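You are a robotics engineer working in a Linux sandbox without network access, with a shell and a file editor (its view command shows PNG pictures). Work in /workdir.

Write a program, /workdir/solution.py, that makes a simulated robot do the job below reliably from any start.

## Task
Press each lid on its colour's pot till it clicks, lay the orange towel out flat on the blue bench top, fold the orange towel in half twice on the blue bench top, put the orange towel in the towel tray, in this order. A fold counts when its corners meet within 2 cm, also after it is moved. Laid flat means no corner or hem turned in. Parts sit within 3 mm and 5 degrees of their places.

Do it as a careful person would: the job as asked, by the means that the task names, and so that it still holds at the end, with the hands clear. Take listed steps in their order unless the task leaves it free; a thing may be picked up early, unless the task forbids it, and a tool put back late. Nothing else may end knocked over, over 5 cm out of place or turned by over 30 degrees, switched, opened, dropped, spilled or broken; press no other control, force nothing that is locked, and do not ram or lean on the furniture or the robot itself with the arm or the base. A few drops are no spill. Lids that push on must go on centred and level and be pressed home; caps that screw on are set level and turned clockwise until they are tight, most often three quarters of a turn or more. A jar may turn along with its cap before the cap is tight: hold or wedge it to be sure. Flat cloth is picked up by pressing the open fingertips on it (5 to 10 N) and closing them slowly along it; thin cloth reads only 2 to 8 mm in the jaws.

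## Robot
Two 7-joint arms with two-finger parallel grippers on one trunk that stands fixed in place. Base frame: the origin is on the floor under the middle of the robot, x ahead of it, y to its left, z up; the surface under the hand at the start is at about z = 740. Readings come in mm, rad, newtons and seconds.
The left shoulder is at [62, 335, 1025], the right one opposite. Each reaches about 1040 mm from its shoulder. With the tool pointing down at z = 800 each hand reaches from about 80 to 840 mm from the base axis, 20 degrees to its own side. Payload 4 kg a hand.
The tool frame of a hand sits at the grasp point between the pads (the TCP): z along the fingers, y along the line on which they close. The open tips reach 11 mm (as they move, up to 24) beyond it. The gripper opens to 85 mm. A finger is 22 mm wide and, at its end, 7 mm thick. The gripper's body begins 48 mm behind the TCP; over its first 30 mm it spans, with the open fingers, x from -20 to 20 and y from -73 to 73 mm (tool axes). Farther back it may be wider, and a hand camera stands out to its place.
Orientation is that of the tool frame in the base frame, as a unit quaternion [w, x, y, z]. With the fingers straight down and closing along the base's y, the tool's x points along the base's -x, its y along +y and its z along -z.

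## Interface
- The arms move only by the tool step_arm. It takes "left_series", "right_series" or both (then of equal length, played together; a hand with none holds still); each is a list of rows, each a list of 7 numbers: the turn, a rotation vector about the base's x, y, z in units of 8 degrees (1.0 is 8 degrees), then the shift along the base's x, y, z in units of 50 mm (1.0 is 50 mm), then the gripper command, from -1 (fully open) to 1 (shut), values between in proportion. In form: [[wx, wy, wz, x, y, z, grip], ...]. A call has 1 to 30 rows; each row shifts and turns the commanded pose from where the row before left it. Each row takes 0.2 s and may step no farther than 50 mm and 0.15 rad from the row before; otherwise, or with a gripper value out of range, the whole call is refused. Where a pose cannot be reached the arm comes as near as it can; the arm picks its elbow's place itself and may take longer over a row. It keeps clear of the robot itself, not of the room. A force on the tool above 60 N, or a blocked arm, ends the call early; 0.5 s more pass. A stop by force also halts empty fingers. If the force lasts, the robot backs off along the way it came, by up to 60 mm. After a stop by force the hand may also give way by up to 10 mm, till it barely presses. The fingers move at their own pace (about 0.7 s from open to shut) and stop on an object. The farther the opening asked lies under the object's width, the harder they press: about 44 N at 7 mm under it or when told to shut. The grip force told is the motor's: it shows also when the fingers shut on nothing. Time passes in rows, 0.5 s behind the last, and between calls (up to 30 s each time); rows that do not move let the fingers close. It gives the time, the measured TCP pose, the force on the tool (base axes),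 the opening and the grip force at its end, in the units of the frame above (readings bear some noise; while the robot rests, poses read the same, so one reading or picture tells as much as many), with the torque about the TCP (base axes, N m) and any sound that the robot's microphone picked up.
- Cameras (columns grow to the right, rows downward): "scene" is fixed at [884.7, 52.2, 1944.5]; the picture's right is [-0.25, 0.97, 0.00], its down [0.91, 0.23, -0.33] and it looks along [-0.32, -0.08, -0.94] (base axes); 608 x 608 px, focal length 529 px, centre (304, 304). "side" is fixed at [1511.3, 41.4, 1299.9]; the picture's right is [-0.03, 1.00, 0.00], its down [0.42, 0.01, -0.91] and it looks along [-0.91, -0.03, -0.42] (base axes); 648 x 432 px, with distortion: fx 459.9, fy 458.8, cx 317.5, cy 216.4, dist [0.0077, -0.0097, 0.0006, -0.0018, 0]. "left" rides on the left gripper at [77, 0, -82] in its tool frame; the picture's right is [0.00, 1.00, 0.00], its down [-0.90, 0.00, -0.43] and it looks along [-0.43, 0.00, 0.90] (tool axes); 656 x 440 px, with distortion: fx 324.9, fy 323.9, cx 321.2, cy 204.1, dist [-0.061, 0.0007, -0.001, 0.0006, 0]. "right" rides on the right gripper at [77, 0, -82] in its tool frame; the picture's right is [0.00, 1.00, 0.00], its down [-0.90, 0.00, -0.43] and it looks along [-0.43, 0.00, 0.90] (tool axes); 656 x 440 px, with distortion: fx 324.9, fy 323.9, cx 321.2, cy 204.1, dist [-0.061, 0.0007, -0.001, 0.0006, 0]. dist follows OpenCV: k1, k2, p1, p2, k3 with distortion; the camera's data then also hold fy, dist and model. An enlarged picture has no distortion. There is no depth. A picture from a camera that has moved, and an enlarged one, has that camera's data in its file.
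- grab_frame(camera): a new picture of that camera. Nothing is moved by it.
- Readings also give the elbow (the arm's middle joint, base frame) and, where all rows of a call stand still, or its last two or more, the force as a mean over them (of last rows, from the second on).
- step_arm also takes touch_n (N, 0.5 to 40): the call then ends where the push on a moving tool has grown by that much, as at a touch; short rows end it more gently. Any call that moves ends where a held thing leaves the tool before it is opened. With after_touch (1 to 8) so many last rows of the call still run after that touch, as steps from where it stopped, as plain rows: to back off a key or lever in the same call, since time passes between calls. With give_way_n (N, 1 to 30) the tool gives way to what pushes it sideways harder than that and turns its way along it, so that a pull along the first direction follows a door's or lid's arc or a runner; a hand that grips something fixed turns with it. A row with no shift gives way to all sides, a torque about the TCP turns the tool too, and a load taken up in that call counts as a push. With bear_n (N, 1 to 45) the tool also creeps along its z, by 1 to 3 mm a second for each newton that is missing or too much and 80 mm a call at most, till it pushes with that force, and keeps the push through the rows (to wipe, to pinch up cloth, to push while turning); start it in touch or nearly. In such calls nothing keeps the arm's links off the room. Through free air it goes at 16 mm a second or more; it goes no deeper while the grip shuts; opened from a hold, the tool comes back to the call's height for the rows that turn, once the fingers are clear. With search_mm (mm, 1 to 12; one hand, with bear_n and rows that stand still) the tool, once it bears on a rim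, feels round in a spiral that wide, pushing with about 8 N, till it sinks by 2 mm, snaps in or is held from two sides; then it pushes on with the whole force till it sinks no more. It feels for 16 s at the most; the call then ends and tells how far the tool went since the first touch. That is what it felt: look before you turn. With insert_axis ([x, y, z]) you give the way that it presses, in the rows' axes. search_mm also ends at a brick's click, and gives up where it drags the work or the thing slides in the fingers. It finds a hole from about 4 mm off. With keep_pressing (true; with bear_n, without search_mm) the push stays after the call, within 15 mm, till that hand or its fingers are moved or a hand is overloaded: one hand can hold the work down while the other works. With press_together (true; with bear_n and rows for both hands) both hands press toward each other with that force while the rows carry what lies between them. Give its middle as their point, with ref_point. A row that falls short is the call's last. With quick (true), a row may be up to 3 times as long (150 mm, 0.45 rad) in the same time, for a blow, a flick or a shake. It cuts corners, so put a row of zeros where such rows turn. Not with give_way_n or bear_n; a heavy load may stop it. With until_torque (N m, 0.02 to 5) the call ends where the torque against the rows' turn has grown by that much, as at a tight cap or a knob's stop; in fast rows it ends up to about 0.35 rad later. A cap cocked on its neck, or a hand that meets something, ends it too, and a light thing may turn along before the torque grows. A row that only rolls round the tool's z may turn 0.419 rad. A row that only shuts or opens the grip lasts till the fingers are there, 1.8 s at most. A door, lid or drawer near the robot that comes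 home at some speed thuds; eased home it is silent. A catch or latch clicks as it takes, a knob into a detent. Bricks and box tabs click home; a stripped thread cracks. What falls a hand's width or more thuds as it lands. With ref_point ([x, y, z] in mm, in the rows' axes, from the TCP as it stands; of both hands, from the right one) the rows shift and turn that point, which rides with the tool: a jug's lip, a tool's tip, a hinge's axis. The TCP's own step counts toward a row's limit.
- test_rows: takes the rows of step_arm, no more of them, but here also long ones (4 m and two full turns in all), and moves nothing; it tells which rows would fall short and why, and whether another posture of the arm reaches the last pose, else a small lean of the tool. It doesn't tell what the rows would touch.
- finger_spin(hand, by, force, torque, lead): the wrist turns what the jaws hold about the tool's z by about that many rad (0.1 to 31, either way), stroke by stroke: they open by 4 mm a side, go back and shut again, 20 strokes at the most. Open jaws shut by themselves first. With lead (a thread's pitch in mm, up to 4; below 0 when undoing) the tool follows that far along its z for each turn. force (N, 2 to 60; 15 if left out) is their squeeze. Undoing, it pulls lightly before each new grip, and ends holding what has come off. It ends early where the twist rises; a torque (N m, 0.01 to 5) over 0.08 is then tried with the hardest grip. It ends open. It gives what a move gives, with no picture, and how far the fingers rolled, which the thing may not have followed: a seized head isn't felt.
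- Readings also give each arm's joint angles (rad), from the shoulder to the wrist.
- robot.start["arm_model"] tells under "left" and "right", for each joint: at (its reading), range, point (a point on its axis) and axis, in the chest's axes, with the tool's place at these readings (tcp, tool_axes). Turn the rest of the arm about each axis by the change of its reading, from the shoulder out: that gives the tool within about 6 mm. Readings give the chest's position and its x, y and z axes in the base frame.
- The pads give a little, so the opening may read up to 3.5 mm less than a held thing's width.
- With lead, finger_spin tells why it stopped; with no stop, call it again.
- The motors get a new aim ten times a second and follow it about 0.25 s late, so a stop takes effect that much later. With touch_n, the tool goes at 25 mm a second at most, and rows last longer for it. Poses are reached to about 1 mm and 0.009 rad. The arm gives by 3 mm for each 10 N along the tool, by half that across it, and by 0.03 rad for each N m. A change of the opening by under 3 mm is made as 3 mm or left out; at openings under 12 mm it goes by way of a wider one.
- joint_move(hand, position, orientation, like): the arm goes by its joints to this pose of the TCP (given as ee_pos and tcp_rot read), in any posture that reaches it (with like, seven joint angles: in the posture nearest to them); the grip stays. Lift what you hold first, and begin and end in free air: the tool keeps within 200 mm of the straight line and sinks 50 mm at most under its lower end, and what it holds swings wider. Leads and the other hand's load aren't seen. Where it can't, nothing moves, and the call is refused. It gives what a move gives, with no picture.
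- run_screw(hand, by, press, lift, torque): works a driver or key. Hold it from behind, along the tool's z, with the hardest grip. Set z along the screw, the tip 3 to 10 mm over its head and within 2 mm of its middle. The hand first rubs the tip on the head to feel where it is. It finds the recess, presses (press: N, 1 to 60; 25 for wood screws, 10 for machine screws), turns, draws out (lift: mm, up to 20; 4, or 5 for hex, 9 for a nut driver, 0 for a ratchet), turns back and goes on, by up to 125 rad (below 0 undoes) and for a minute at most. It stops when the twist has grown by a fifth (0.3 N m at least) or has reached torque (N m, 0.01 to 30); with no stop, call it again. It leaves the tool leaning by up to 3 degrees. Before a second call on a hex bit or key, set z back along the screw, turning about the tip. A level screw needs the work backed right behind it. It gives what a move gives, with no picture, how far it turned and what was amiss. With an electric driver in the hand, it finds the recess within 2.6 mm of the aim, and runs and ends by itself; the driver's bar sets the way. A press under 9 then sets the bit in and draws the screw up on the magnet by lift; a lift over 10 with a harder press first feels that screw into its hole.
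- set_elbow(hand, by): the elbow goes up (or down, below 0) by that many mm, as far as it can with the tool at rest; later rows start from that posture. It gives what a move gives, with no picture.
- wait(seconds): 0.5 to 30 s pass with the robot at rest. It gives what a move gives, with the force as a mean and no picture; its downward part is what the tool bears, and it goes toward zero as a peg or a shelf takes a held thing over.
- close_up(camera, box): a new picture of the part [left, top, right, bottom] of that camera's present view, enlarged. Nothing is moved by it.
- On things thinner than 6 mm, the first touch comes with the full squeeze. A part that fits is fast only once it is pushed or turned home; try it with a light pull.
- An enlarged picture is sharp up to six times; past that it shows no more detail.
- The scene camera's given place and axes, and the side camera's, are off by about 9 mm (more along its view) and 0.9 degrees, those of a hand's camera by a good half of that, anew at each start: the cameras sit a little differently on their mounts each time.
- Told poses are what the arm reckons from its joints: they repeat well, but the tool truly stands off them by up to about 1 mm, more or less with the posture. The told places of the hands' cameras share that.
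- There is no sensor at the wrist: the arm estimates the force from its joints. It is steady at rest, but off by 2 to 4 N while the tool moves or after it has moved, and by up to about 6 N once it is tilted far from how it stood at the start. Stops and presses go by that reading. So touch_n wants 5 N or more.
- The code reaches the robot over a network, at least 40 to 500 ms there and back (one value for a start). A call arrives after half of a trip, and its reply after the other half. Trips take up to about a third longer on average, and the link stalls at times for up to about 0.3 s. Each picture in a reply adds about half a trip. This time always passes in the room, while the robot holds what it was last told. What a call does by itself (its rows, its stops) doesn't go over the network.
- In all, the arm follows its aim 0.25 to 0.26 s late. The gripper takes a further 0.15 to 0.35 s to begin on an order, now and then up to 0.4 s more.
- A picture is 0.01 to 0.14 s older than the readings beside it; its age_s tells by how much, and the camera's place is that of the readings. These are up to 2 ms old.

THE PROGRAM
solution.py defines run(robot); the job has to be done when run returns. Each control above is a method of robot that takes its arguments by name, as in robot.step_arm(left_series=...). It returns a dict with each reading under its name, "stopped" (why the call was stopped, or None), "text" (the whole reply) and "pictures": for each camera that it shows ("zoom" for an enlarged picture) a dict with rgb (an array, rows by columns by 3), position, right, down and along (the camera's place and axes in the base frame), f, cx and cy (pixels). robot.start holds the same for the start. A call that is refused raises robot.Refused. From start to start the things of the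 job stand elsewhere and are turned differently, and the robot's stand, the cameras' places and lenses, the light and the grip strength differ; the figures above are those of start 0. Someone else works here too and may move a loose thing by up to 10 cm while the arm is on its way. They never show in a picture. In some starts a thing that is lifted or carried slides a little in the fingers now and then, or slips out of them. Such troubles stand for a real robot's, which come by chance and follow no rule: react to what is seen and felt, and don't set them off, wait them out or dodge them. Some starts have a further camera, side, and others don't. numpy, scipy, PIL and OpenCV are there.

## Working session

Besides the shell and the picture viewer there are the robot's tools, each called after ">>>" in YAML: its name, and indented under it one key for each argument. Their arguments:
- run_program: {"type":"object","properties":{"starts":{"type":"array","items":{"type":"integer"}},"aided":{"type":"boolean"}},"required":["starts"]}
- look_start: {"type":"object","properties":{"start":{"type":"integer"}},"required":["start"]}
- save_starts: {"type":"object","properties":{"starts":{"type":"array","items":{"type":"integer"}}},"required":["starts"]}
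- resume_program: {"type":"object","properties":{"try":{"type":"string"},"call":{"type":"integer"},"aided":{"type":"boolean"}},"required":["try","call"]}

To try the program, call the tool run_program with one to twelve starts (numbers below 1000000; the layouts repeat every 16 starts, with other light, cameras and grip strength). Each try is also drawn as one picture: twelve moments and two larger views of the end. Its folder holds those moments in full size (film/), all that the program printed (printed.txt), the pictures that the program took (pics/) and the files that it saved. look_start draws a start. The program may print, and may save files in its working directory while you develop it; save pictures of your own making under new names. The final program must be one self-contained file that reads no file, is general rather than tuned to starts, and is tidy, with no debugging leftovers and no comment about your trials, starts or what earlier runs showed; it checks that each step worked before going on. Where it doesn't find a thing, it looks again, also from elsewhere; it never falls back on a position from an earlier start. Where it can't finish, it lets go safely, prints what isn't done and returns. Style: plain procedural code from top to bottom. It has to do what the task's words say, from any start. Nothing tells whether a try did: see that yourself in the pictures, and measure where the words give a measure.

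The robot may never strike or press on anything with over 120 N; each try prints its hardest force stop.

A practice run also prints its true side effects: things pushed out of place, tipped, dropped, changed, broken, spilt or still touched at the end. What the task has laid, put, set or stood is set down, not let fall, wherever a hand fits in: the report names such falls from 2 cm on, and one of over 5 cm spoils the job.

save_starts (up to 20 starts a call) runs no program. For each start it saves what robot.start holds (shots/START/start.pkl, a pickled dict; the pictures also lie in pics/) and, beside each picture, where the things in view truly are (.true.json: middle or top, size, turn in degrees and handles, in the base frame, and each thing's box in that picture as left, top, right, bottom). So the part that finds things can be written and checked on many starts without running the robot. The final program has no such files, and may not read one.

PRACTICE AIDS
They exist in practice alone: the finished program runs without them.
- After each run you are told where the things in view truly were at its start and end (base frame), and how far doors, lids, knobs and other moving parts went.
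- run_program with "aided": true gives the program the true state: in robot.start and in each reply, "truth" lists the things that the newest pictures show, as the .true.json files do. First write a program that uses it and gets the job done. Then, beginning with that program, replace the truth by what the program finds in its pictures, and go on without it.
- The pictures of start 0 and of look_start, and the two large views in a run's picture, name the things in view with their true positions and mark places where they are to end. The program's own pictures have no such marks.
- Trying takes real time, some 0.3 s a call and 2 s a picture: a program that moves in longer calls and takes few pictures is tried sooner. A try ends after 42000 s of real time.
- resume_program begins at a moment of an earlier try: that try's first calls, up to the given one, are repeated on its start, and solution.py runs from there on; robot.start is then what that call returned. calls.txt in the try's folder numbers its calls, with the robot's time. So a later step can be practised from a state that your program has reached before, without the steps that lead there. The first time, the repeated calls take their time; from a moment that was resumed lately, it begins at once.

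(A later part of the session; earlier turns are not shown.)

```bash
cd /workdir && for r in runs/0{2[0-9],38}_start*; do [ -f $r/trace.txt ] && grep -q 'STAGE flat' $r/trace.txt && { echo "== $r"; grep -E '^## (REPORT (overview|laid|released|hanging)|pinched|STAGE|LOST)' $r/trace.txt | awk '/STAGE flat/&&!s{s=1; print p} s{print} {p=$0}' | head -16 | cut -c4-170; }; done 2>/dev/null
```

```text
== runs/028_start32
REPORT overview hems 286 296 sides 436 436 diag 520 528 top 748.0 open 1.0 [[774, -244, 5], [775, 42, 1], [339, 41, 1], [338, -255, 1]]
STAGE flat
pinched left [554.  23.] w 6.0 g 6.8 lean 4 twist 180
pinched right [ 553. -231.] w 6.0 g 3.9 lean 4 twist -180
REPORT hanging hems 293 295 sides 9 2 diag 292 296 top 985.0 open 0.09 [[696, -249, 30], [710, 44, 31], [709, 43, 30], [688, -251, 26]]
REPORT overview hems 294 298 sides 9 4 diag 295 297 top 753.0 open 0.5 [[563, -248, 9], [564, 46, 2], [560, 47, 1], [563, -251, 1]]
STAGE fold1
pinched left [ 544. -101.] w 6.9 g 3.5 lean 1 twist 0
pinched right [ 371. -101.] w 2.1 g 31.7 lean 12 twist -180
REPORT overview hems 290 293 sides 9 3 diag 290 293 top 750.0 open 0.5 [[564, -244, 9], [562, 46, 2], [559, 46, 1], [565, -247, 1]]
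pinched left [544. -98.] w 6.3 g 7.4 lean 0 twist 0
pinched right [ 371. -101.] w 6.3 g 6.2 lean 12 twist 180
REPORT hanging hems 24 18 sides 17 4 diag 27 17 top 921.0 open 0.08 [[564, -225, 38], [549, -207, 31], [547, -207, 27], [563, -214, 25]]
REPORT overview hems 23 21 sides 12 12 diag 24 24 top 766.0 open 0.28 [[561, -127, 10], [542, -117, 1], [538, -128, 2], [558, -135, 1]]
STAGE fold2
pinched left [542.   8.] w 8.1 g 10.6 lean 1 twist 0
== runs/028_start34
REPORT overview hems 290 296 sides 432 432 diag 522 522 top 753.0 open 1.0 [[771, -111, 13], [773, 179, 2], [341, 185, 1], [339, -111, 1]]
STAGE flat
pinched left [554. 165.] w 2.6 g 30.1 lean 4 twist -180
pinched right [553. -89.] w 2.6 g 29.6 lean 4 twist -180
REPORT hanging hems 292 293 sides 14 9 diag 297 289 top 984.0 open 0.06 [[690, -116, 32], [699, 176, 25], [692, 181, 27], [677, -112, 27]]
REPORT overview hems 294 297 sides 13 12 diag 299 292 top 756.0 open 0.52 [[561, -113, 15], [563, 181, 4], [553, 186, 1], [560, -111, 2]]
STAGE fold1
pinched left [542.  38.] w 5.8 g 4.4 lean 0 twist 0
pinched right [369.  37.] w 6.7 g 5.7 lean 13 twist -180
REPORT hanging hems 42 136 sides 147 153 diag 190 138 top 916.0 open 0.14 [[558, -111, 28], [536, -75, 30], [405, -1, 1], [416, -137, 2]]
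REPORT overview hems 40 122 sides 139 134 diag 167 135 top 772.0 open 0.36 [[555, 11, 12], [527, 38, 1], [393, 49, 1], [438, -64, 2]]
STAGE fold2
LOST [' "solution.py", line 1372, in see_to_towel\n    shape = put_in_tray(plan)\n  ', ' "solution.py", line 1358, in put_in_tray\n    raise Lost\n<run_path>.Lost\n']
REPORT overview hems 40 122 sides 139 134 diag 167 135 top 772.0 open 0.36 [[555, 11, 12], [527, 38, 1], [393, 49, 1], [438, -64, 2]]
pinched left [344.  86.] w 6.4 g 7.0 lean 0 twist 150
LOST [' "solution.py", line 1145, in take_hem_by_triangle\n    lowest = take_lowest_corner(keeper, kept["flaw"] < 1)\n  ', ' "solution.py", line 1110, in take_lowest_c
== runs/028_start35
REPORT overview hems 285 284 sides 430 430 diag 518 514 top 756.0 open 0.98 [[308, -128, 1], [309, 157, 1], [739, 159, 2], [738, -125, 16]]
STAGE flat
LOST [' "solution.py", line 949, in pinch\n    touch_down(pressing_poses(grips, PINCH_OPENING), pile, plan)\n    ~~~~~~~~~~^^^^^^^^^^^^^^^^^^^^^^^^^^^^^^^^^^^^^^^^^^^^
REPORT overview hems 285 284 sides 430 430 diag 518 514 top 756.0 open 0.98 [[308, -128, 1], [309, 157, 1], [739, 159, 2], [738, -125, 16]]
STAGE flat
LOST [' "solution.py", line 949, in pinch\n    touch_down(pressing_poses(grips, PINCH_OPENING), pile, plan)\n    ~~~~~~~~~~^^^^^^^^^^^^^^^^^^^^^^^^^^^^^^^^^^^^^^^^^^^^
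REPORT overview hems 285 284 sides 430 430 diag 518 514 top 756.0 open 0.98 [[308, -128, 1], [309, 157, 1], [739, 159, 2], [738, -125, 16]]
STAGE flat
LOST [' "solution.py", line 949, in pinch\n    touch_down(pressing_poses(grips, PINCH_OPENING), pile, plan)\n    ~~~~~~~~~~^^^^^^^^^^^^^^^^^^^^^^^^^^^^^^^^^^^^^^^^^^^^
== runs/028_start40
REPORT overview hems 291 297 sides 430 437 diag 524 523 top 749.0 open 1.0 [[736, -290, 3], [741, 1, 1], [304, 7, 1], [306, -290, 2]]
STAGE flat
pinched left [518. -14.] w 4.5 g 6.5 lean 4 twist 180
pinched right [ 520. -268.] w 4.5 g 4.7 lean 4 twist -180
REPORT hanging hems 293 296 sides 10 6 diag 299 291 top 985.0 open 0.07 [[696, -294, 28], [704, -1, 30], [702, 5, 31], [687, -291, 26]]
REPORT overview hems 295 298 sides 6 11 diag 303 290 top 756.0 open 0.52 [[562, -296, 3], [565, -1, 1], [557, 7, 1], [559, -291, 1]]
STAGE fold1
pinched left [ 543. -144.] w 3.9 g 5.5 lean 0 twist 0
pinched right [ 370. -143.] w 6.4 g 11.5 lean 12 twist -180
REPORT hanging hems 28 70 sides 103 138 diag 166 77 top 920.0 open 0.13 [[561, -285, 34], [536, -272, 33], [424, -197, 2], [469, -251, 1]]
REPORT overview hems 44 85 sides 157 83 diag 127 120 top 781.0 open 0.32 [[558, -168, 2], [515, -158, 1], [436, -131, 1], [407, -211, 1]]
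STAGE fold2
LOST [' "solution.py", line 1372, in see_to_towel\n    shape = put_in_tray(plan)\n  ', ' "solution.py", line 1358, in put_in_tray\n    raise Lost\n<run_path>.Lost\n']
== runs/028_start42
REPORT overview hems 289 293 sides 437 436 diag 527 522 top 749.0 open 1.0 [[827, -245, 4], [831, 44, 6], [395, 57, 1], [390, -236, 1]]
STAGE flat
pinched left [606.  38.] w 1.7 g 42.5 lean 4 twist -180
pinched right [ 602. -216.] w 2.0 g 42.9 lean 4 twist 180
REPORT overview hems 292 293 sides 400 383 diag 492 486 top 757.0 open 0.9 [[805, -252, 4], [816, 40, 7], [434, 71, 1], [406, -221, 1]]
REPORT overview hems 292 293 sides 400 383 diag 492 486 top 757.0 open 0.9 [[805, -252, 4], [816, 40, 7], [434, 71, 1], [406, -221, 1]]
REPORT overview hems 292 293 sides 400 383 diag 492 486 top 757.0 open 0.9 [[805, -252, 4], [816, 40, 7], [434, 71, 1], [406, -221, 1]]
LOST [' "solution.py", line 1368, in see_to_towel\n    plan = fold_across(plan)\n  ', ' "solution.py", line 1311, in fold_across\n    raise Lost\n<run_path>.Lost\n']
REPORT overview hems 292 293 sides 400 383 diag 492 486 top 757.0 open 0.9 [[805, -252, 4], [816, 40, 7], [434, 71, 1], [406, -221, 1]]
REPORT overview hems 292 294 sides 400 383 diag 492 487 top 757.0 open 0.9 [[805, -252, 4], [816, 40, 7], [434, 71, 1], [406, -222, 1]]
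pinched right [ 435. -207.] w 2.3 g 42.2 lean 0 twist -177
pinched left [608. -31.] w 2.0 g 42.8 lean 1 twist 146
pinched left [ 557. -181.] w 2.9 g 6.3 lean 3 twist -178
REPORT laid hems 284 299 sides 393 390 diag 492 483 top 772.0 open 0.9 [[709, -233, 4], [701, 50, 32], [313, 59, -1], [316, -240, -3]]
== runs/028_start47
REPORT overview hems 286 296 sides 429 436 diag 519 524 top 755.0 open 0.99 [[767, -215, 15], [780, 70, 1], [344, 85, 1], [338, -211, 3]]
STAGE flat
pinched left [558.  60.] w 2.3 g 27.5 lean 4 twist 180
pinched right [ 552. -194.] w 2.9 g 4.1 lean 4 twist 180
REPORT hanging hems 289 294 sides 16 10 diag 297 286 top 985.0 open 0.08 [[717, -218, 34], [708, 71, 31], [703, 79, 29], [703, -215, 27]]
REPORT overview hems 291 297 sides 14 8 diag 298 290 top 756.0 open 0.5 [[559, -217, 16], [563, 74, 2], [560, 81, 2], [562, -216, 2]]
STAGE fold1
pinched left [543. -68.] w 4.9 g 3.8 lean 0 twist 0
pinched right [370. -70.] w 7.5 g 9.7 lean 12 twist 180
REPORT hanging hems 31 119 sides 107 124 diag 151 105 top 917.0 open 0.13 [[564, -230, 36], [558, -200, 31], [471, -116, 2], [463, -235, 2]]
REPORT overview hems 15 119 sides 164 99 diag 98 174 top 792.0 open 0.31 [[558, -95, 10], [563, -83, 3], [467, -61, 1], [410, -166, 1]]
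STAGE fold2
LOST [' "solution.py", line 1372, in see_to_towel\n    shape = put_in_tray(plan)\n  ', ' "solution.py", line 1358, in put_in_tray\n    raise Lost\n<run_path>.Lost\n']
REPORT overview hems 15 119 sides 164 99 diag 98 174 top 792.0 open 0.31 [[558, -95, 10], [563, -83, 3], [467, -61, 1], [410, -166, 1]]
pinched left [ 404. -133.] w 3.5 g 4.1 lean 0 twist -180
pinched right [550. -63.] w 2.0 g 27.4 lean 0 twist -47
== runs/038_start103
REPORT overview hems 286 296 sides 434 436 diag 521 526 top 754.0 open 0.99 [[771, -173, 14], [778, 113, 1], [342, 123, 1], [337, -173, 1]]
STAGE flat
pinched left [559.  97.] w 2.5 g 21.5 lean 4 twist 180
pinched right [ 556. -157.] w 2.5 g 22.3 lean 4 twist 180
REPORT hanging hems 289 295 sides 17 7 diag 295 289 top 987.0 open 0.07 [[233, -174, 30], [234, 115, 28], [235, 121, 31], [217, -173, 26]]
REPORT laid hems 295 298 sides 3 5 diag 300 293 top 762.0 open 0.49 [[358, -175, 1], [361, 120, 1], [362, 125, 2], [356, -173, 2]]
REPORT released hems 295 298 sides 3 5 diag 300 293 top 751.0 open 0.5 [[360, -175, 1], [363, 120, 1], [364, 125, 2], [358, -173, 3]]
REPORT overview hems 295 298 sides 3 5 diag 300 293 top 751.0 open 0.5 [[360, -175, 1], [363, 120, 1], [364, 125, 2], [358, -173, 3]]
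STAGE fold1
pinched left [554. -29.] w 2.5 g 22.3 lean 0 twist 0
pinched right [381. -27.] w 2.5 g 22.0 lean 12 twist -180
pinched left [554. -29.] w 3.1 g 22.1 lean 0 twist 0
pinched right [381. -27.] w 4.0 g 21.9 lean 12 twist 180
REPORT hanging hems 2 18 sides 13 10 diag 13 13 top 920.0 open 0.07 [[370, 164, 30], [368, 165, 31], [362, 170, 38], [368, 153, 37]]
REPORT laid hems 6 19 sides 15 5 diag 7 21 top 789.0 open 0.23 [[366, 62, 2], [366, 68, 3], [361, 66, 4], [363, 47, 1]]
REPORT released hems 6 19 sides 15 6 diag 7 21 top 767.0 open 0.27 [[366, 62, 2], [366, 68, 3], [360, 66, 4], [363, 47, 1]]
== runs/038_start105
REPORT overview hems 285 291 sides 435 435 diag 523 520 top 751.0 open 1.0 [[776, -231, 4], [775, 54, 1], [340, 58, 1], [341, -233, 1]]
STAGE flat
pinched left [554.  37.] w 2.9 g 7.3 lean 4 twist -180
pinched right [ 553. -217.] w 2.5 g 31.7 lean 4 twist 180
REPORT hanging hems 288 286 sides 13 8 diag 295 279 top 985.0 open 0.07 [[233, -233, 27], [232, 55, 27], [228, 62, 28], [225, -224, 31]]
REPORT laid hems 294 292 sides 8 6 diag 300 286 top 760.0 open 0.49 [[360, -238, 1], [358, 56, 1], [358, 62, 3], [358, -230, 3]]
REPORT released hems 294 292 sides 8 6 diag 300 286 top 752.0 open 0.5 [[364, -238, 1], [362, 56, 1], [361, 62, 3], [362, -230, 3]]
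REPORT overview hems 294 292 sides 8 6 diag 300 286 top 752.0 open 0.5 [[364, -238, 1], [362, 56, 1], [361, 62, 3], [362, -230, 3]]
STAGE fold1
pinched left [551. -87.] w 4.0 g 32.2 lean 0 twist 0
pinched right [378. -88.] w 2.9 g 5.5 lean 12 twist -180
pinched left [551. -87.] w 4.0 g 31.7 lean 0 twist 0
pinched right [378. -88.] w 2.9 g 31.7 lean 12 twist -180
REPORT overview hems 292 250 sides 7 41 diag 257 285 top 759.0 open 0.5 [[353, -218, 1], [372, 73, 1], [349, 39, 1], [352, -211, 3]]
LOST [' "solution.py", line 1517, in see_to_towel\n    plan = fold_again(plan)\n  ', ' "solution.py", line 1456, in fold_again\n    raise Lost\n<run_path>.Lost\n']
REPORT overview hems 292 250 sides 7 41 diag 257 285 top 759.0 open 0.5 [[353, -218, 1], [372, 73, 1], [349, 39, 1], [352, -211, 3]]
== runs/038_start106
REPORT overview hems 294 291 sides 433 431 diag 521 523 top 750.0 open 0.98 [[392, 52, 1], [392, -242, 2], [823, -240, 1], [825, 51, 1]]
STAGE flat
pinched left [612.  37.] w 2.4 g 34.6 lean 4 twist 180
pinched right [ 611. -217.] w 2.8 g 5.1 lean 4 twist 180
REPORT hanging hems 287 288 sides 9 27 diag 293 282 top 984.0 open 0.09 [[248, 51, 30], [239, -236, 30], [265, -242, 29], [254, 46, 35]]
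REPORT laid hems 293 296 sides 3 4 diag 295 294 top 759.0 open 0.49 [[401, 49, 8], [401, -244, 9], [404, -246, 9], [403, 50, 6]]
REPORT released hems 293 296 sides 4 3 diag 295 294 top 752.0 open 0.51 [[402, 48, 8], [406, -245, 9], [408, -247, 9], [405, 49, 6]]
REPORT overview hems 293 296 sides 4 3 diag 295 294 top 752.0 open 0.51 [[402, 48, 8], [406, -245, 9], [408, -247, 9], [405, 49, 6]]
STAGE fold1
pinched left [596. -94.] w 4.8 g 6.8 lean 0 twist 0
pinched right [423. -96.] w 2.4 g 34.8 lean 12 twist 180
pinched left [596. -94.] w 5.2 g 5.5 lean 0 twist 0
pinched right [423. -96.] w 4.4 g 3.9 lean 12 twist 180
REPORT hanging hems 40 36 sides 39 20 diag 44 49 top 920.0 open 0.06 [[393, 130, 49], [405, 95, 34], [414, 105, 19], [420, 140, 23]]
REPORT laid hems 9 18 sides 38 28 diag 33 33 top 790.0 open 0.23 [[391, -18, 3], [400, -17, 3], [409, 9, 1], [415, 8, 18]]
REPORT released hems 9 17 sides 38 28 diag 33 32 top 768.0 open 0.28 [[391, -21, 4], [400, -20, 3], [409, 6, 1], [415, 5, 17]]
== runs/038_start108
REPORT overview hems 288 294 sides 432 435 diag 518 526 top 754.0 open 1.0 [[823, -243, 14], [830, 45, 1], [395, 49, 1], [391, -245, 1]]
STAGE flat
pinched left [606.  31.] w 2.4 g 42.7 lean 4 twist -180
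pinched right [ 605. -223.] w 2.0 g 42.6 lean 4 twist -180
REPORT hanging hems 291 292 sides 13 15 diag 295 288 top 984.0 open 0.06 [[289, -244, 31], [291, 47, 27], [277, 51, 28], [277, -241, 26]]
REPORT laid hems 296 295 sides 2 2 diag 296 295 top 759.0 open 0.49 [[402, -245, 1], [404, 51, 1], [403, 51, 3], [401, -244, 2]]
REPORT released hems 296 295 sides 2 2 diag 296 295 top 752.0 open 0.51 [[404, -245, 1], [408, 51, 1], [407, 51, 3], [403, -244, 2]]
REPORT overview hems 296 295 sides 2 2 diag 296 295 top 752.0 open 0.51 [[404, -245, 1], [408, 51, 1], [407, 51, 3], [403, -244, 2]]
STAGE fold1
pinched left [594. -97.] w 5.2 g 9.0 lean 0 twist 0
pinched right [421. -95.] w 2.4 g 42.7 lean 12 twist 180
pinched left [594. -97.] w 3.6 g 42.9 lean 0 twist 0
pinched right [421. -95.] w 3.6 g 42.4 lean 12 twist 180
REPORT hanging hems 3 22 sides 23 41 diag 39 25 top 919.0 open 0.07 [[418, 97, 18], [417, 98, 15], [396, 102, 50], [405, 89, 35]]
REPORT laid hems 9 6 sides 25 38 diag 29 34 top 790.0 open 0.22 [[410, 2, 3], [414, 10, 1], [395, -23, 1], [401, -21, 1]]
REPORT released hems 9 6 sides 25 39 diag 30 34 top 768.0 open 0.28 [[412, 1, 4], [416, 9, 2], [396, -24, 1], [402, -22, 1]]
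== runs/038_start110
REPORT overview hems 295 287 sides 435 434 diag 524 522 top 748.0 open 0.99 [[309, 31, 4], [305, -264, 2], [739, -269, 1], [744, 18, 2]]
STAGE flat
pinched left [530.   6.] w 2.5 g 30.6 lean 4 twist -180
pinched right [ 526. -248.] w 2.5 g 30.7 lean 4 twist 180
REPORT hanging hems 293 291 sides 18 5 diag 298 286 top 983.0 open 0.08 [[220, 27, 27], [216, -266, 28], [216, -271, 30], [236, 19, 27]]
REPORT laid hems 296 296 sides 8 10 diag 302 290 top 759.0 open 0.5 [[357, 28, 5], [357, -268, 3], [365, -274, 1], [361, 22, 1]]
REPORT released hems 295 295 sides 8 9 diag 301 290 top 756.0 open 0.51 [[376, 35, 5], [360, -260, 3], [367, -266, 1], [380, 29, 1]]
REPORT overview hems 295 295 sides 8 9 diag 301 290 top 756.0 open 0.51 [[376, 35, 5], [360, -260, 3], [367, -266, 1], [380, 29, 1]]
STAGE fold1
pinched left [ 559. -126.] w 3.9 g 31.0 lean 0 twist 0
pinched right [ 387. -116.] w 2.5 g 31.2 lean 12 twist -180
pinched left [ 559. -126.] w 4.8 g 8.0 lean 0 twist 0
pinched right [ 387. -116.] w 3.6 g 30.6 lean 12 twist 180
REPORT hanging hems 20 5 sides 44 26 diag 45 24 top 919.0 open 0.07 [[358, 88, 51], [371, 86, 36], [384, 83, 14], [386, 87, 17]]
REPORT laid hems 14 4 sides 42 29 diag 39 32 top 789.0 open 0.23 [[354, -53, 7], [366, -49, 1], [377, -22, 1], [380, -20, 2]]
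REPORT released hems 14 2 sides 42 30 diag 40 31 top 766.0 open 0.28 [[356, -55, 7], [368, -51, 1], [380, -24, 1], [382, -23, 2]]
```

```bash
cd /workdir && python3 dev/story.py '038_start{97,99,100,101}' | head -1; for s in 97 99 100 101; do python3 dev/story.py "038_start$s" | cut -c1-200; done; grep -n -B8 -A14 '## taut' runs/038_start97/trace.txt | sed 's/ q=.*//' | cut -c1-190 | head -60
```

```text
== 038_start97
167 t307 tray [536 434] -19 [301 241]
170 t312 strip 320.0 [-222 273]
   173 overview hems 88 218 sides 196 133 diag 142 270 top 797.0 open 0.26  [1, 22, 1, 1]
173 t316 ACTION 0 []
   182 t346 pinch r c3@23 flaw 0.3 w 2.7 lean 0 tw 180
187 t363 keeper right True 2.7 [1.0, 1.1]
   195 t385 pinch l c0@34 flaw 0.9 w 2.7 lean 0 tw 144
   197 tauten<lay_as_triangle<take_hem_by_trian stopped in row 30 (right hand): the held thing left the tool; the commanded pose is now the measured one
   taut True 385 
198 t400 LOST ['lay_as_triangle', 'carry']
   207 overview hems 111 61 sides 28 134 diag 57 139 top 795.0 open 0.2  [5, 31, 1, 1]
207 t421 ACTION 0 []
   215 t442 pinch l c1@48 flaw 1.4 w 0.0 lean 0 tw 90
   226 t471 pinch l c1@36 flaw 1.5 w 4.1 lean 0 tw 90
231 t488 keeper left False 3.6 []
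   241 overview hems 114 128 sides 59 78 diag 82 173 top 794.0 open 0.2  [3, 11, 1, 1]
== 038_start99
160 t267 tray [441 380] 11 [300 240]
163 t273 strip 223.0 [-219 234]
   166 overview hems 87 182 sides 153 112 diag 111 235 top 792.0 open 0.25  [1, 8, 27, 1]
166 t275 ACTION 0 []
   175 t305 pinch r c3@15 flaw 0.6 w 2.6 lean 0 tw 12
181 t323 keeper right True 2.6 [1.0, 1.3, 2.4]
   189 t345 pinch l c1@40 flaw 1.4 w 2.6 lean 0 tw 48
   taut False 388 
   198 raise_elbow<lay_as_triangle<take_hem_by_ right hand out of reach, approached as far as the arm can: row 1
   201 peaks [('0.5', '-0.03', '349'), ('1.2', '0.57', '33'), ('1.6', '-0.07', '402')]
   209 overview hems 250 200 sides 352 207 diag 167 371 top 773.0 open 0.6  [1, 4, 1, 3]
      shape [550 70] -57 [302 357.2] [296.9 76.5] [4.1 54.9 7.5 83.5] 6.9
209 t388 ACTION 0 [[(([345, 85]), 0.6), (([508, 231]), 2.0)]]
   215 t414 pinch l c1@58 flaw  w 1.9 lean 2 tw 0
   215 t414 pinch r c0@21 flaw  w 2.6 lean 10 tw 176
   taut True 184 
   228 overview hems 249 283 sides 380 363 diag 478 428 top 754.0 open 0.9  [-53, 2, 1, 14]
      shape [409 32] -3 [379.3 286.9] [10.4 6.2] [0.9 5.2 0.9 7.2] 2.0
228 t447 ACTION draw
   238 overview hems 252 281 sides 425 376 diag 519 437 top 754.0 open 0.98  [1, 1, 1, 14]
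      shape [525 13] -2 [429.2 288.5] [17.1 2.8] [0.5 36.8 8.8 3.4] 3.3
238 t473 ACTION smooth
238 t473 strokes -1 ['left', 'right']
   244 smoothed hems 249 284 sides 425 374 diag 522 431 top 754.0 open 0.98  [1, 1, 1, 14]
244 t490 strokes 1 []
   248 overview hems 249 284 sides 425 374 diag 522 431 top 754.0 open 0.98  [1, 1, 1, 14]
      shape [522 13] -2 [424.3 290.7] [16.4 0.7] [0.4 37.2 4.6 4.3] 3.1
== 038_start100
155 t230 tray [592 424] -20 [300 224]
158 t233 tray [593 429] -20 [300 235]
161 t238 strip 271.0 [-269 265]
   164 overview hems 88 176 sides 165 127 diag 107 248 top 799.0 open 0.28  [1, 16, 1, 1]
164 t240 ACTION 0 []
   173 t264 pinch r c3@16 flaw 0.9 w 2.3 lean 0 tw -165
178 t280 keeper right False 2.3 [0.6, 1.3]
   189 overview hems 69 50 sides 213 96 diag 165 145 top 790.0 open 0.24  [1, 1, 12, 24]
189 t300 ACTION 0 []
   197 t318 pinch l c1@56 flaw 0.6 w 2.3 lean 0 tw 10
202 t334 keeper left True 2.3 [0.9, 0.7]
   210 t348 pinch r c3@14 flaw 0.7 w 0.0 lean 0 tw -51
   221 t366 pinch r c3@14 flaw 0.5 w 0.0 lean 0 tw -49
   232 t392 pinch r c2@7 flaw 0.7 w 2.0 lean 0 tw -142
   taut True 279 
   241 raise_elbow<lay_as_triangle<take_hem_by_ left hand out of reach, approached as far as the arm can: row 1
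   244 peaks [('0.4', '0.35', '361'), ('0.5', '0.92', '141'), ('1.5', '0.92', '128')]
   251 overview hems 139 59 sides 248 370 diag 275 360 top 785.0 open 0.51  [2, 1, 2, 8]
== 038_start101
152 t232 tray [522 336] 21 [300 241]
155 t237 strip 270.0 [-318 171]
   161 overview hems 88 211 sides 179 144 diag 134 263 top 790.0 open 0.28  [1, 11, 1, 1]
161 t242 ACTION 0 []
   169 t256 pinch l c0@52 flaw 0.8 w 2.1 lean 0 tw -168
174 t270 keeper left False 2.1 [0.6]
   184 overview hems 153 78 sides 147 107 diag 224 78 top 815.0 open 0.21  [4, 1, 1, 1]
184 t285 ACTION 0 []
   192 t307 pinch l c2@10 flaw 0.5 w 2.3 lean 0 tw -177
198 t324 keeper left True 2.3 [1.4, 1.0]
   206 t342 pinch r c3@41 flaw 1.3 w 5.5 lean 1 tw -148
   taut True 279 
   215 raise_elbow<lay_as_triangle<take_hem_by_ left hand out of reach, approached as far as the arm can: row 1
   218 peaks [('0.7', '1.0', '295'), ('1.2', '0.29', '19'), ('1.8', '0.96', '431')]
   229 overview hems 261 278 sides 219 288 diag 458 246 top 783.0 open 0.73  [13, 1, 1, 2]
229 t386 ACTION 0 [[(([423, -334]), 1.0), (([367, -57]), 2.0)]]
   235 t406 pinch l c1@5 flaw  w 3.9 lean 8 tw -180
   235 t406 pinch r c0@23 flaw  w 2.3 lean 6 tw 150
   238 tauten<lay_from_hem<spread_towel stopped in row 8 (left hand): the held thing left the tool; the commanded pose is now the measured one
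   taut True 252 
239 t418 LOST ['lay_from_hem', 'carry']
   249 overview hems 81 179 sides 257 234 diag 293 178 top 796.0 open 0.25  [23, 4, 1, 3]
450-     l [469.4, 146.5, 1153.3] F=[0.3, 0.4, 1.6] w=2.7 g=35.0
451-     r [470.8, -95.4, 1153.9] F=[-0.8, 1.0, -1.7] w=2.7 g=3.7
452-     towel [[435, 127, 894], [501, 173, 1071], [467, 30, 914], [461, -116, 1118]] open=0.19 top=1148.0
453-197 step tauten<lay_as_triangle<take_hem_by_triangle left_=30 right=30 touch=8 t=396.2 real=1545
454-     l [469.6, 221.3, 1153.6] F=[-0.9, -1.3, -0.4] w=2.7 g=34.5
455-     r [470.2, -170.7, 1153.4] F=[-2.2, -0.7, -0.8] w=0.0 g=28.0
456-     !! stopped in row 30 (right hand): the held thing left the tool; the commanded pose is now the measured one
457-     towel [[489, 218, 891], [504, 252, 1074], [478, 349, 890], [470, 287, 774]] open=0.16 top=1148.0
458:## taut True 385 [-0.9 -1.3 -0.4] [-2.2 -0.7 -0.8]
459-198 step carry<lay_as_triangle<take_hem_by_triangle left_=8 right=8 t=399.5 real=1587
460-     l [339.7, 217.8, 1094.3] F=[-1.2, -1.4, 0.4] w=2.7 g=35.2
461-     r [340.2, -167.2, 1094.7] F=[-1.7, -0.3, -1.2] w=0.0 g=28.7
462-     towel [[336, 194, 829], [375, 246, 1015], [342, 237, 807], [294, 203, 705]] open=0.14 top=1088.0
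463-## LOST [' "solution.py", line 1205, in lay_as_triangle\n    carry(both_holding(strip_place(20), 330, span), {"rows": 2}, step=25)\n    ~~~~~^^^^^^^^^^^^^^^^^^^^^^^^^^^^^^^^^^^^^^^^^^^^^
464-199 step set_opening<let_go<put_down right=1 t=401.4 real=1611
465-     r [339.4, -166.7, 1094.8] F=[-1.2, -0.4, -1.4] w=50.0 g=0.0
466-     towel [[337, 190, 829], [375, 246, 1015], [339, 236, 807], [298, 203, 705]] open=0.14 top=1088.0
467-200 step withdraw<let_go<put_down right=3 t=403.0 real=1633
468-     r [340.0, -166.3, 1145.1] F=[-0.3, 0.2, -0.8] w=50.0 g=0.0
469-     towel [[336, 190, 829], [375, 246, 1015], [341, 238, 807], [298, 203, 705]] open=0.14 top=1088.0
470-201 step cross<travel<park right=16 t=407.1 real=1685
471-     r [391.5, -555.1, 999.2] F=[0.1, -0.5, -1.9] w=85.2 g=0.1
472-     towel [[336, 190, 829], [375, 246, 1015], [342, 238, 807], [298, 203, 705]] open=0.14 top=1088.0
```

```bash
cd /workdir && grep -n -B12 -A10 '## taut' runs/038_start101/trace.txt | sed 's/ q=.*//' | cut -c1-190 | tail -50; grep -E '^## (seated|inject)' runs/038_start{97,99,100,101,102,103,105,106,107,108,109,110}/trace.txt | sed 's/runs.038_start//; s/.trace.txt:##//' | awk '{printf "%s; ", $0; if (NR%6==0) print ""}'
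```

```text
494-     r [498.3, -19.3, 779.2] F=[-0.5, 0.4, 1.6] w=5.5 g=22.2
495-     towel [[519, -75, 743], [475, -75, 767], [480, 176, 852], [461, -2, 770]] open=0.18 top=902.0
496-## pinched right [498. -20.] w 5.5 g 22.2 lean 1 twist -148
497-207 step carry<lay_as_triangle<take_hem_by_triangle left_=12 right=12 t=345.5 real=1650
498-     l [420.2, 46.8, 1154.7] F=[0.5, 0.0, -1.2] w=2.3 g=29.3
499-     r [420.4, -194.8, 1153.3] F=[-0.5, -0.2, 1.9] w=2.8 g=29.0
500-     towel [[388, -199, 872], [441, -79, 796], [421, 70, 1092], [453, -181, 1058]] open=0.12 top=1168.0
501-208 step tauten<lay_as_triangle<take_hem_by_triangle left_=30 right=30 touch=8 t=348.7 real=1699
502-     l [419.7, 69.5, 1154.8] F=[1.1, -4.3, 0.4] w=2.3 g=29.2
503-     r [420.1, -217.6, 1152.9] F=[0.7, 3.9, 0.1] w=2.8 g=28.9
504-     !! stopped in row 13 (left hand): the force on the tool changed by as much as was asked; the commanded pose now lies on the row's line, as far along as the tool got
505-     towel [[371, -238, 860], [417, -36, 792], [421, 85, 1089], [436, -184, 1055]] open=0.09 top=1152.0
506:## taut True 279 [ 1.1 -4.3  0.4] [0.7 3.9 0.1]
507-209 step carry<lay_as_triangle<take_hem_by_triangle left_=8 right=8 t=350.9 real=1734
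508-     l [290.5, 66.8, 1093.6] F=[1.4, -2.7, -1.1] w=2.3 g=29.0
509-     r [290.3, -214.7, 1094.7] F=[-0.8, 2.5, 0.6] w=2.8 g=28.4
510-     towel [[245, -240, 802], [317, -41, 741], [291, 84, 1027], [308, -187, 995]] open=0.09 top=1094.0
511-210 grab side_view<lay_as_triangle<take_hem_by_triangle<spread_towel camer=side
512-211 step carry<lay_as_triangle<take_hem_by_triangle left_=19 right=19 t=355.5 real=1841
513-     l [629.8, 46.4, 830.9] F=[0.4, -2.4, -0.1] w=2.3 g=29.3
514-     r [629.9, -233.7, 831.6] F=[-1.1, 1.0, 0.2] w=2.8 g=28.6
515-     towel [[416, -328, 753], [391, -69, 741], [627, 64, 764], [598, -209, 751]] open=0.62 top=832.0
516-212 step carry<lay_as_triangle<take_hem_by_triangle right=3 t=356.7 real=1876
--
584-     l [392.4, -77.9, 795.9] F=[0.6, -0.9, -0.1] w=3.9 g=4.3
585-     r [444.6, -297.1, 797.1] F=[-0.5, -0.2, 0.4] w=2.3 g=29.1
586-     towel [[445, -318, 786], [394, -76, 769], [635, 73, 741], [589, -200, 742]] open=0.69 top=786.0
587-237 step carry<hoist<lay_from_hem left_=24 right=24 t=412.9 real=2453
588-     l [567.5, 39.5, 1201.0] F=[0.8, -0.8, -0.9] w=3.9 g=3.8
589-     r [567.4, -186.2, 1200.6] F=[-0.9, 0.0, -0.3] w=2.3 g=28.4
590-     towel [[580, -206, 1190], [572, 42, 1174], [594, 108, 811], [586, -174, 790]] open=0.07 top=1190.0
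591-238 step tauten<lay_from_hem<spread_towel left_=8 right=8 touch=8 t=415.2 real=2484
592-     l [565.8, 58.0, 1201.7] F=[1.1, -2.4, -0.7] w=0.0 g=23.0
593-     r [566.5, -204.0, 1200.2] F=[-1.1, 0.2, -0.4] w=2.3 g=28.7
594-     !! stopped in row 8 (left hand): the held thing left the tool; the commanded pose is now the measured one
595-     towel [[579, -225, 1192], [546, -205, 958], [571, -303, 742], [602, -315, 809]] open=0.13 top=1192.0
596:## taut True 252 [ 1.1 -2.4 -0.7] [-1.1  0.2 -0.4]
597-239 step carry<lay_from_hem<spread_towel left_=12 right=12 t=418.2 real=2523
598-     l [789.5, 56.7, 1162.4] F=[1.0, -2.2, 0.6] w=0.0 g=23.4
599-     r [790.6, -202.1, 1162.8] F=[0.3, -0.5, -1.3] w=2.3 g=28.9
600-     towel [[806, -223, 1158], [735, -176, 920], [733, -236, 743], [790, -91, 755]] open=0.13 top=1158.0
601-## LOST [' "solution.py", line 1255, in lay_from_hem\n    carry(both_holding(path[0][0], HEM_DROP + 30, span), both_holding(*path[0], span), {"rows": 2}, step=25)\n    ~~~~~^^^^^^^^^^^^^
602-240 step set_opening<let_go<put_down left_=1 t=419.6 real=2539
603-     l [789.4, 56.8, 1162.8] F=[1.0, -2.2, 0.6] w=50.4 g=0.1
604-     towel [[806, -223, 1158], [748, -162, 919], [733, -236, 742], [835, -111, 751]] open=0.13 top=1158.0
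605-241 step withdraw<let_go<put_down left_=3 t=420.8 real=2552
606-     l [760.5, 68.0, 1201.7] F=[-1.0, -3.4, -0.4] w=50.4 g=0.1
97 inject [-1.4  1.1]; 97 seated 7.3 [0.9 0.2]; 97 inject [-1.7  0.7]; 97 seated 6.5 [1.1 0.4]; 97 inject [ 0.  -1.8]; 97 seated 7.0 [-1.   2.2]; 
97 inject [-0.9 -1.6]; 97 seated 7.5 [0.8 2.6]; 99 inject [-1.6  0.8]; 99 seated 7.6 [ 2.1 -0.8]; 99 inject [-1.4  1.2]; 99 seated 6.9 [ 1.1 -2.3]; 
99 inject [ 1.7 -0.5]; 99 seated 6.8 [-1.1 -0.8]; 99 inject [1.6 0.9]; 99 seated 7.4 [-2.3 -1.5]; 100 inject [ 1.2 -1.3]; 100 seated 7.5 [-0.4  0.5]; 
100 inject [ 0.6 -1.7]; 100 seated 7.6 [-1.4  1.1]; 100 inject [-1.3 -1.3]; 100 seated 9.1 [2.1 1.2]; 100 inject [-0.7  1.7]; 100 seated 8.2 [ 0.1 -1.8]; 
101 inject [ 1.1 -1.4]; 101 seated 8.2 [-0.8  1. ]; 101 inject [1.6 0.9]; 101 seated 7.7 [-3.2 -1.6]; 101 inject [1.6 0.9]; 101 seated 7.9 [-2.7 -1.7]; 
101 inject [-1.5  1.1]; 101 seated 7.3 [ 0.9 -2.9]; 102 inject [ 1.3 -1.3]; 102 seated 8.1 [-2.5  1.4]; 102 inject [1.6 0.8]; 102 seated 7.7 [-0.5  0.1]; 
102 inject [-1.7 -0.6]; 102 seated 9.2 [1.7 0.9]; 102 inject [ 1.7 -0.6]; 102 seated 5.7 [-1.3  1. ]; 103 inject [-0.5 -1.7]; 103 seated 7.3 [-0.7  1.2]; 
103 inject [1.8 0.1]; 103 seated 9.6 [-1.2 -1. ]; 103 inject [-1.3 -1.3]; 103 seated 6.7 [1.2 0.2]; 103 inject [-1.5  1. ]; 103 seated 6.8 [ 0.5 -2.3]; 
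105 inject [1.8 0.2]; 105 seated 9.2 [-2.9  0.3]; 105 inject [-1.4  1.1]; 105 seated 7.0 [ 0.8 -0.4]; 105 inject [1.1 1.4]; 105 seated 9.8 [-1.3 -0.9]; 
105 inject [ 1.8 -0. ]; 105 seated 7.2 [-1.9 -0.4]; 106 inject [-0.5 -1.7]; 106 seated 7.2 [0.5 2.2]; 106 inject [-1.6 -0.9]; 106 seated 8.5 [1.1 1.1]; 
106 inject [-1.8  0.3]; 106 seated 6.7 [2.6 0.8]; 106 inject [ 0.9 -1.5]; 106 seated 7.5 [-0.6  2.7]; 107 inject [1.6 0.7]; 107 seated 6.8 [-0.5 -0.3]; 
107 inject [1.3 1.2]; 107 seated 7.8 [-0.4 -0.3]; 107 inject [-0.   1.8]; 107 seated 7.7 [ 0.4 -0.5]; 107 inject [0.3 1.8]; 107 seated 7.0 [ 0.2 -0.3]; 
108 inject [ 0.5 -1.7]; 108 seated 7.5 [0.1 2.2]; 108 inject [ 0.  -1.8]; 108 seated 7.5 [-1.3  3.3]; 108 inject [-0.7 -1.7]; 108 seated 5.7 [1.3 2.5]; 
109 inject [-1.4 -1.1]; 109 seated 7.5 [1.5 1.5]; 109 inject [-1.1  1.4]; 109 seated 7.1 [ 0.9 -0.4]; 109 inject [-0.7 -1.7]; 109 seated 7.5 [1.2 2.7]; 
109 inject [1.5 1. ]; 109 seated 6.4 [-2.3  0.6]; 110 inject [ 1.2 -1.3]; 110 seated 6.7 [-1.  2.]; 110 inject [1.1 1.5]; 110 seated 6.9 [ 0.3 -0.2]; 
110 inject [-1.8 -0.3]; 110 seated 7.5 [2.6 0.9]; 110 inject [-0.   1.8]; 110 seated 7.2 [ 0.2 -0.4]; 
```

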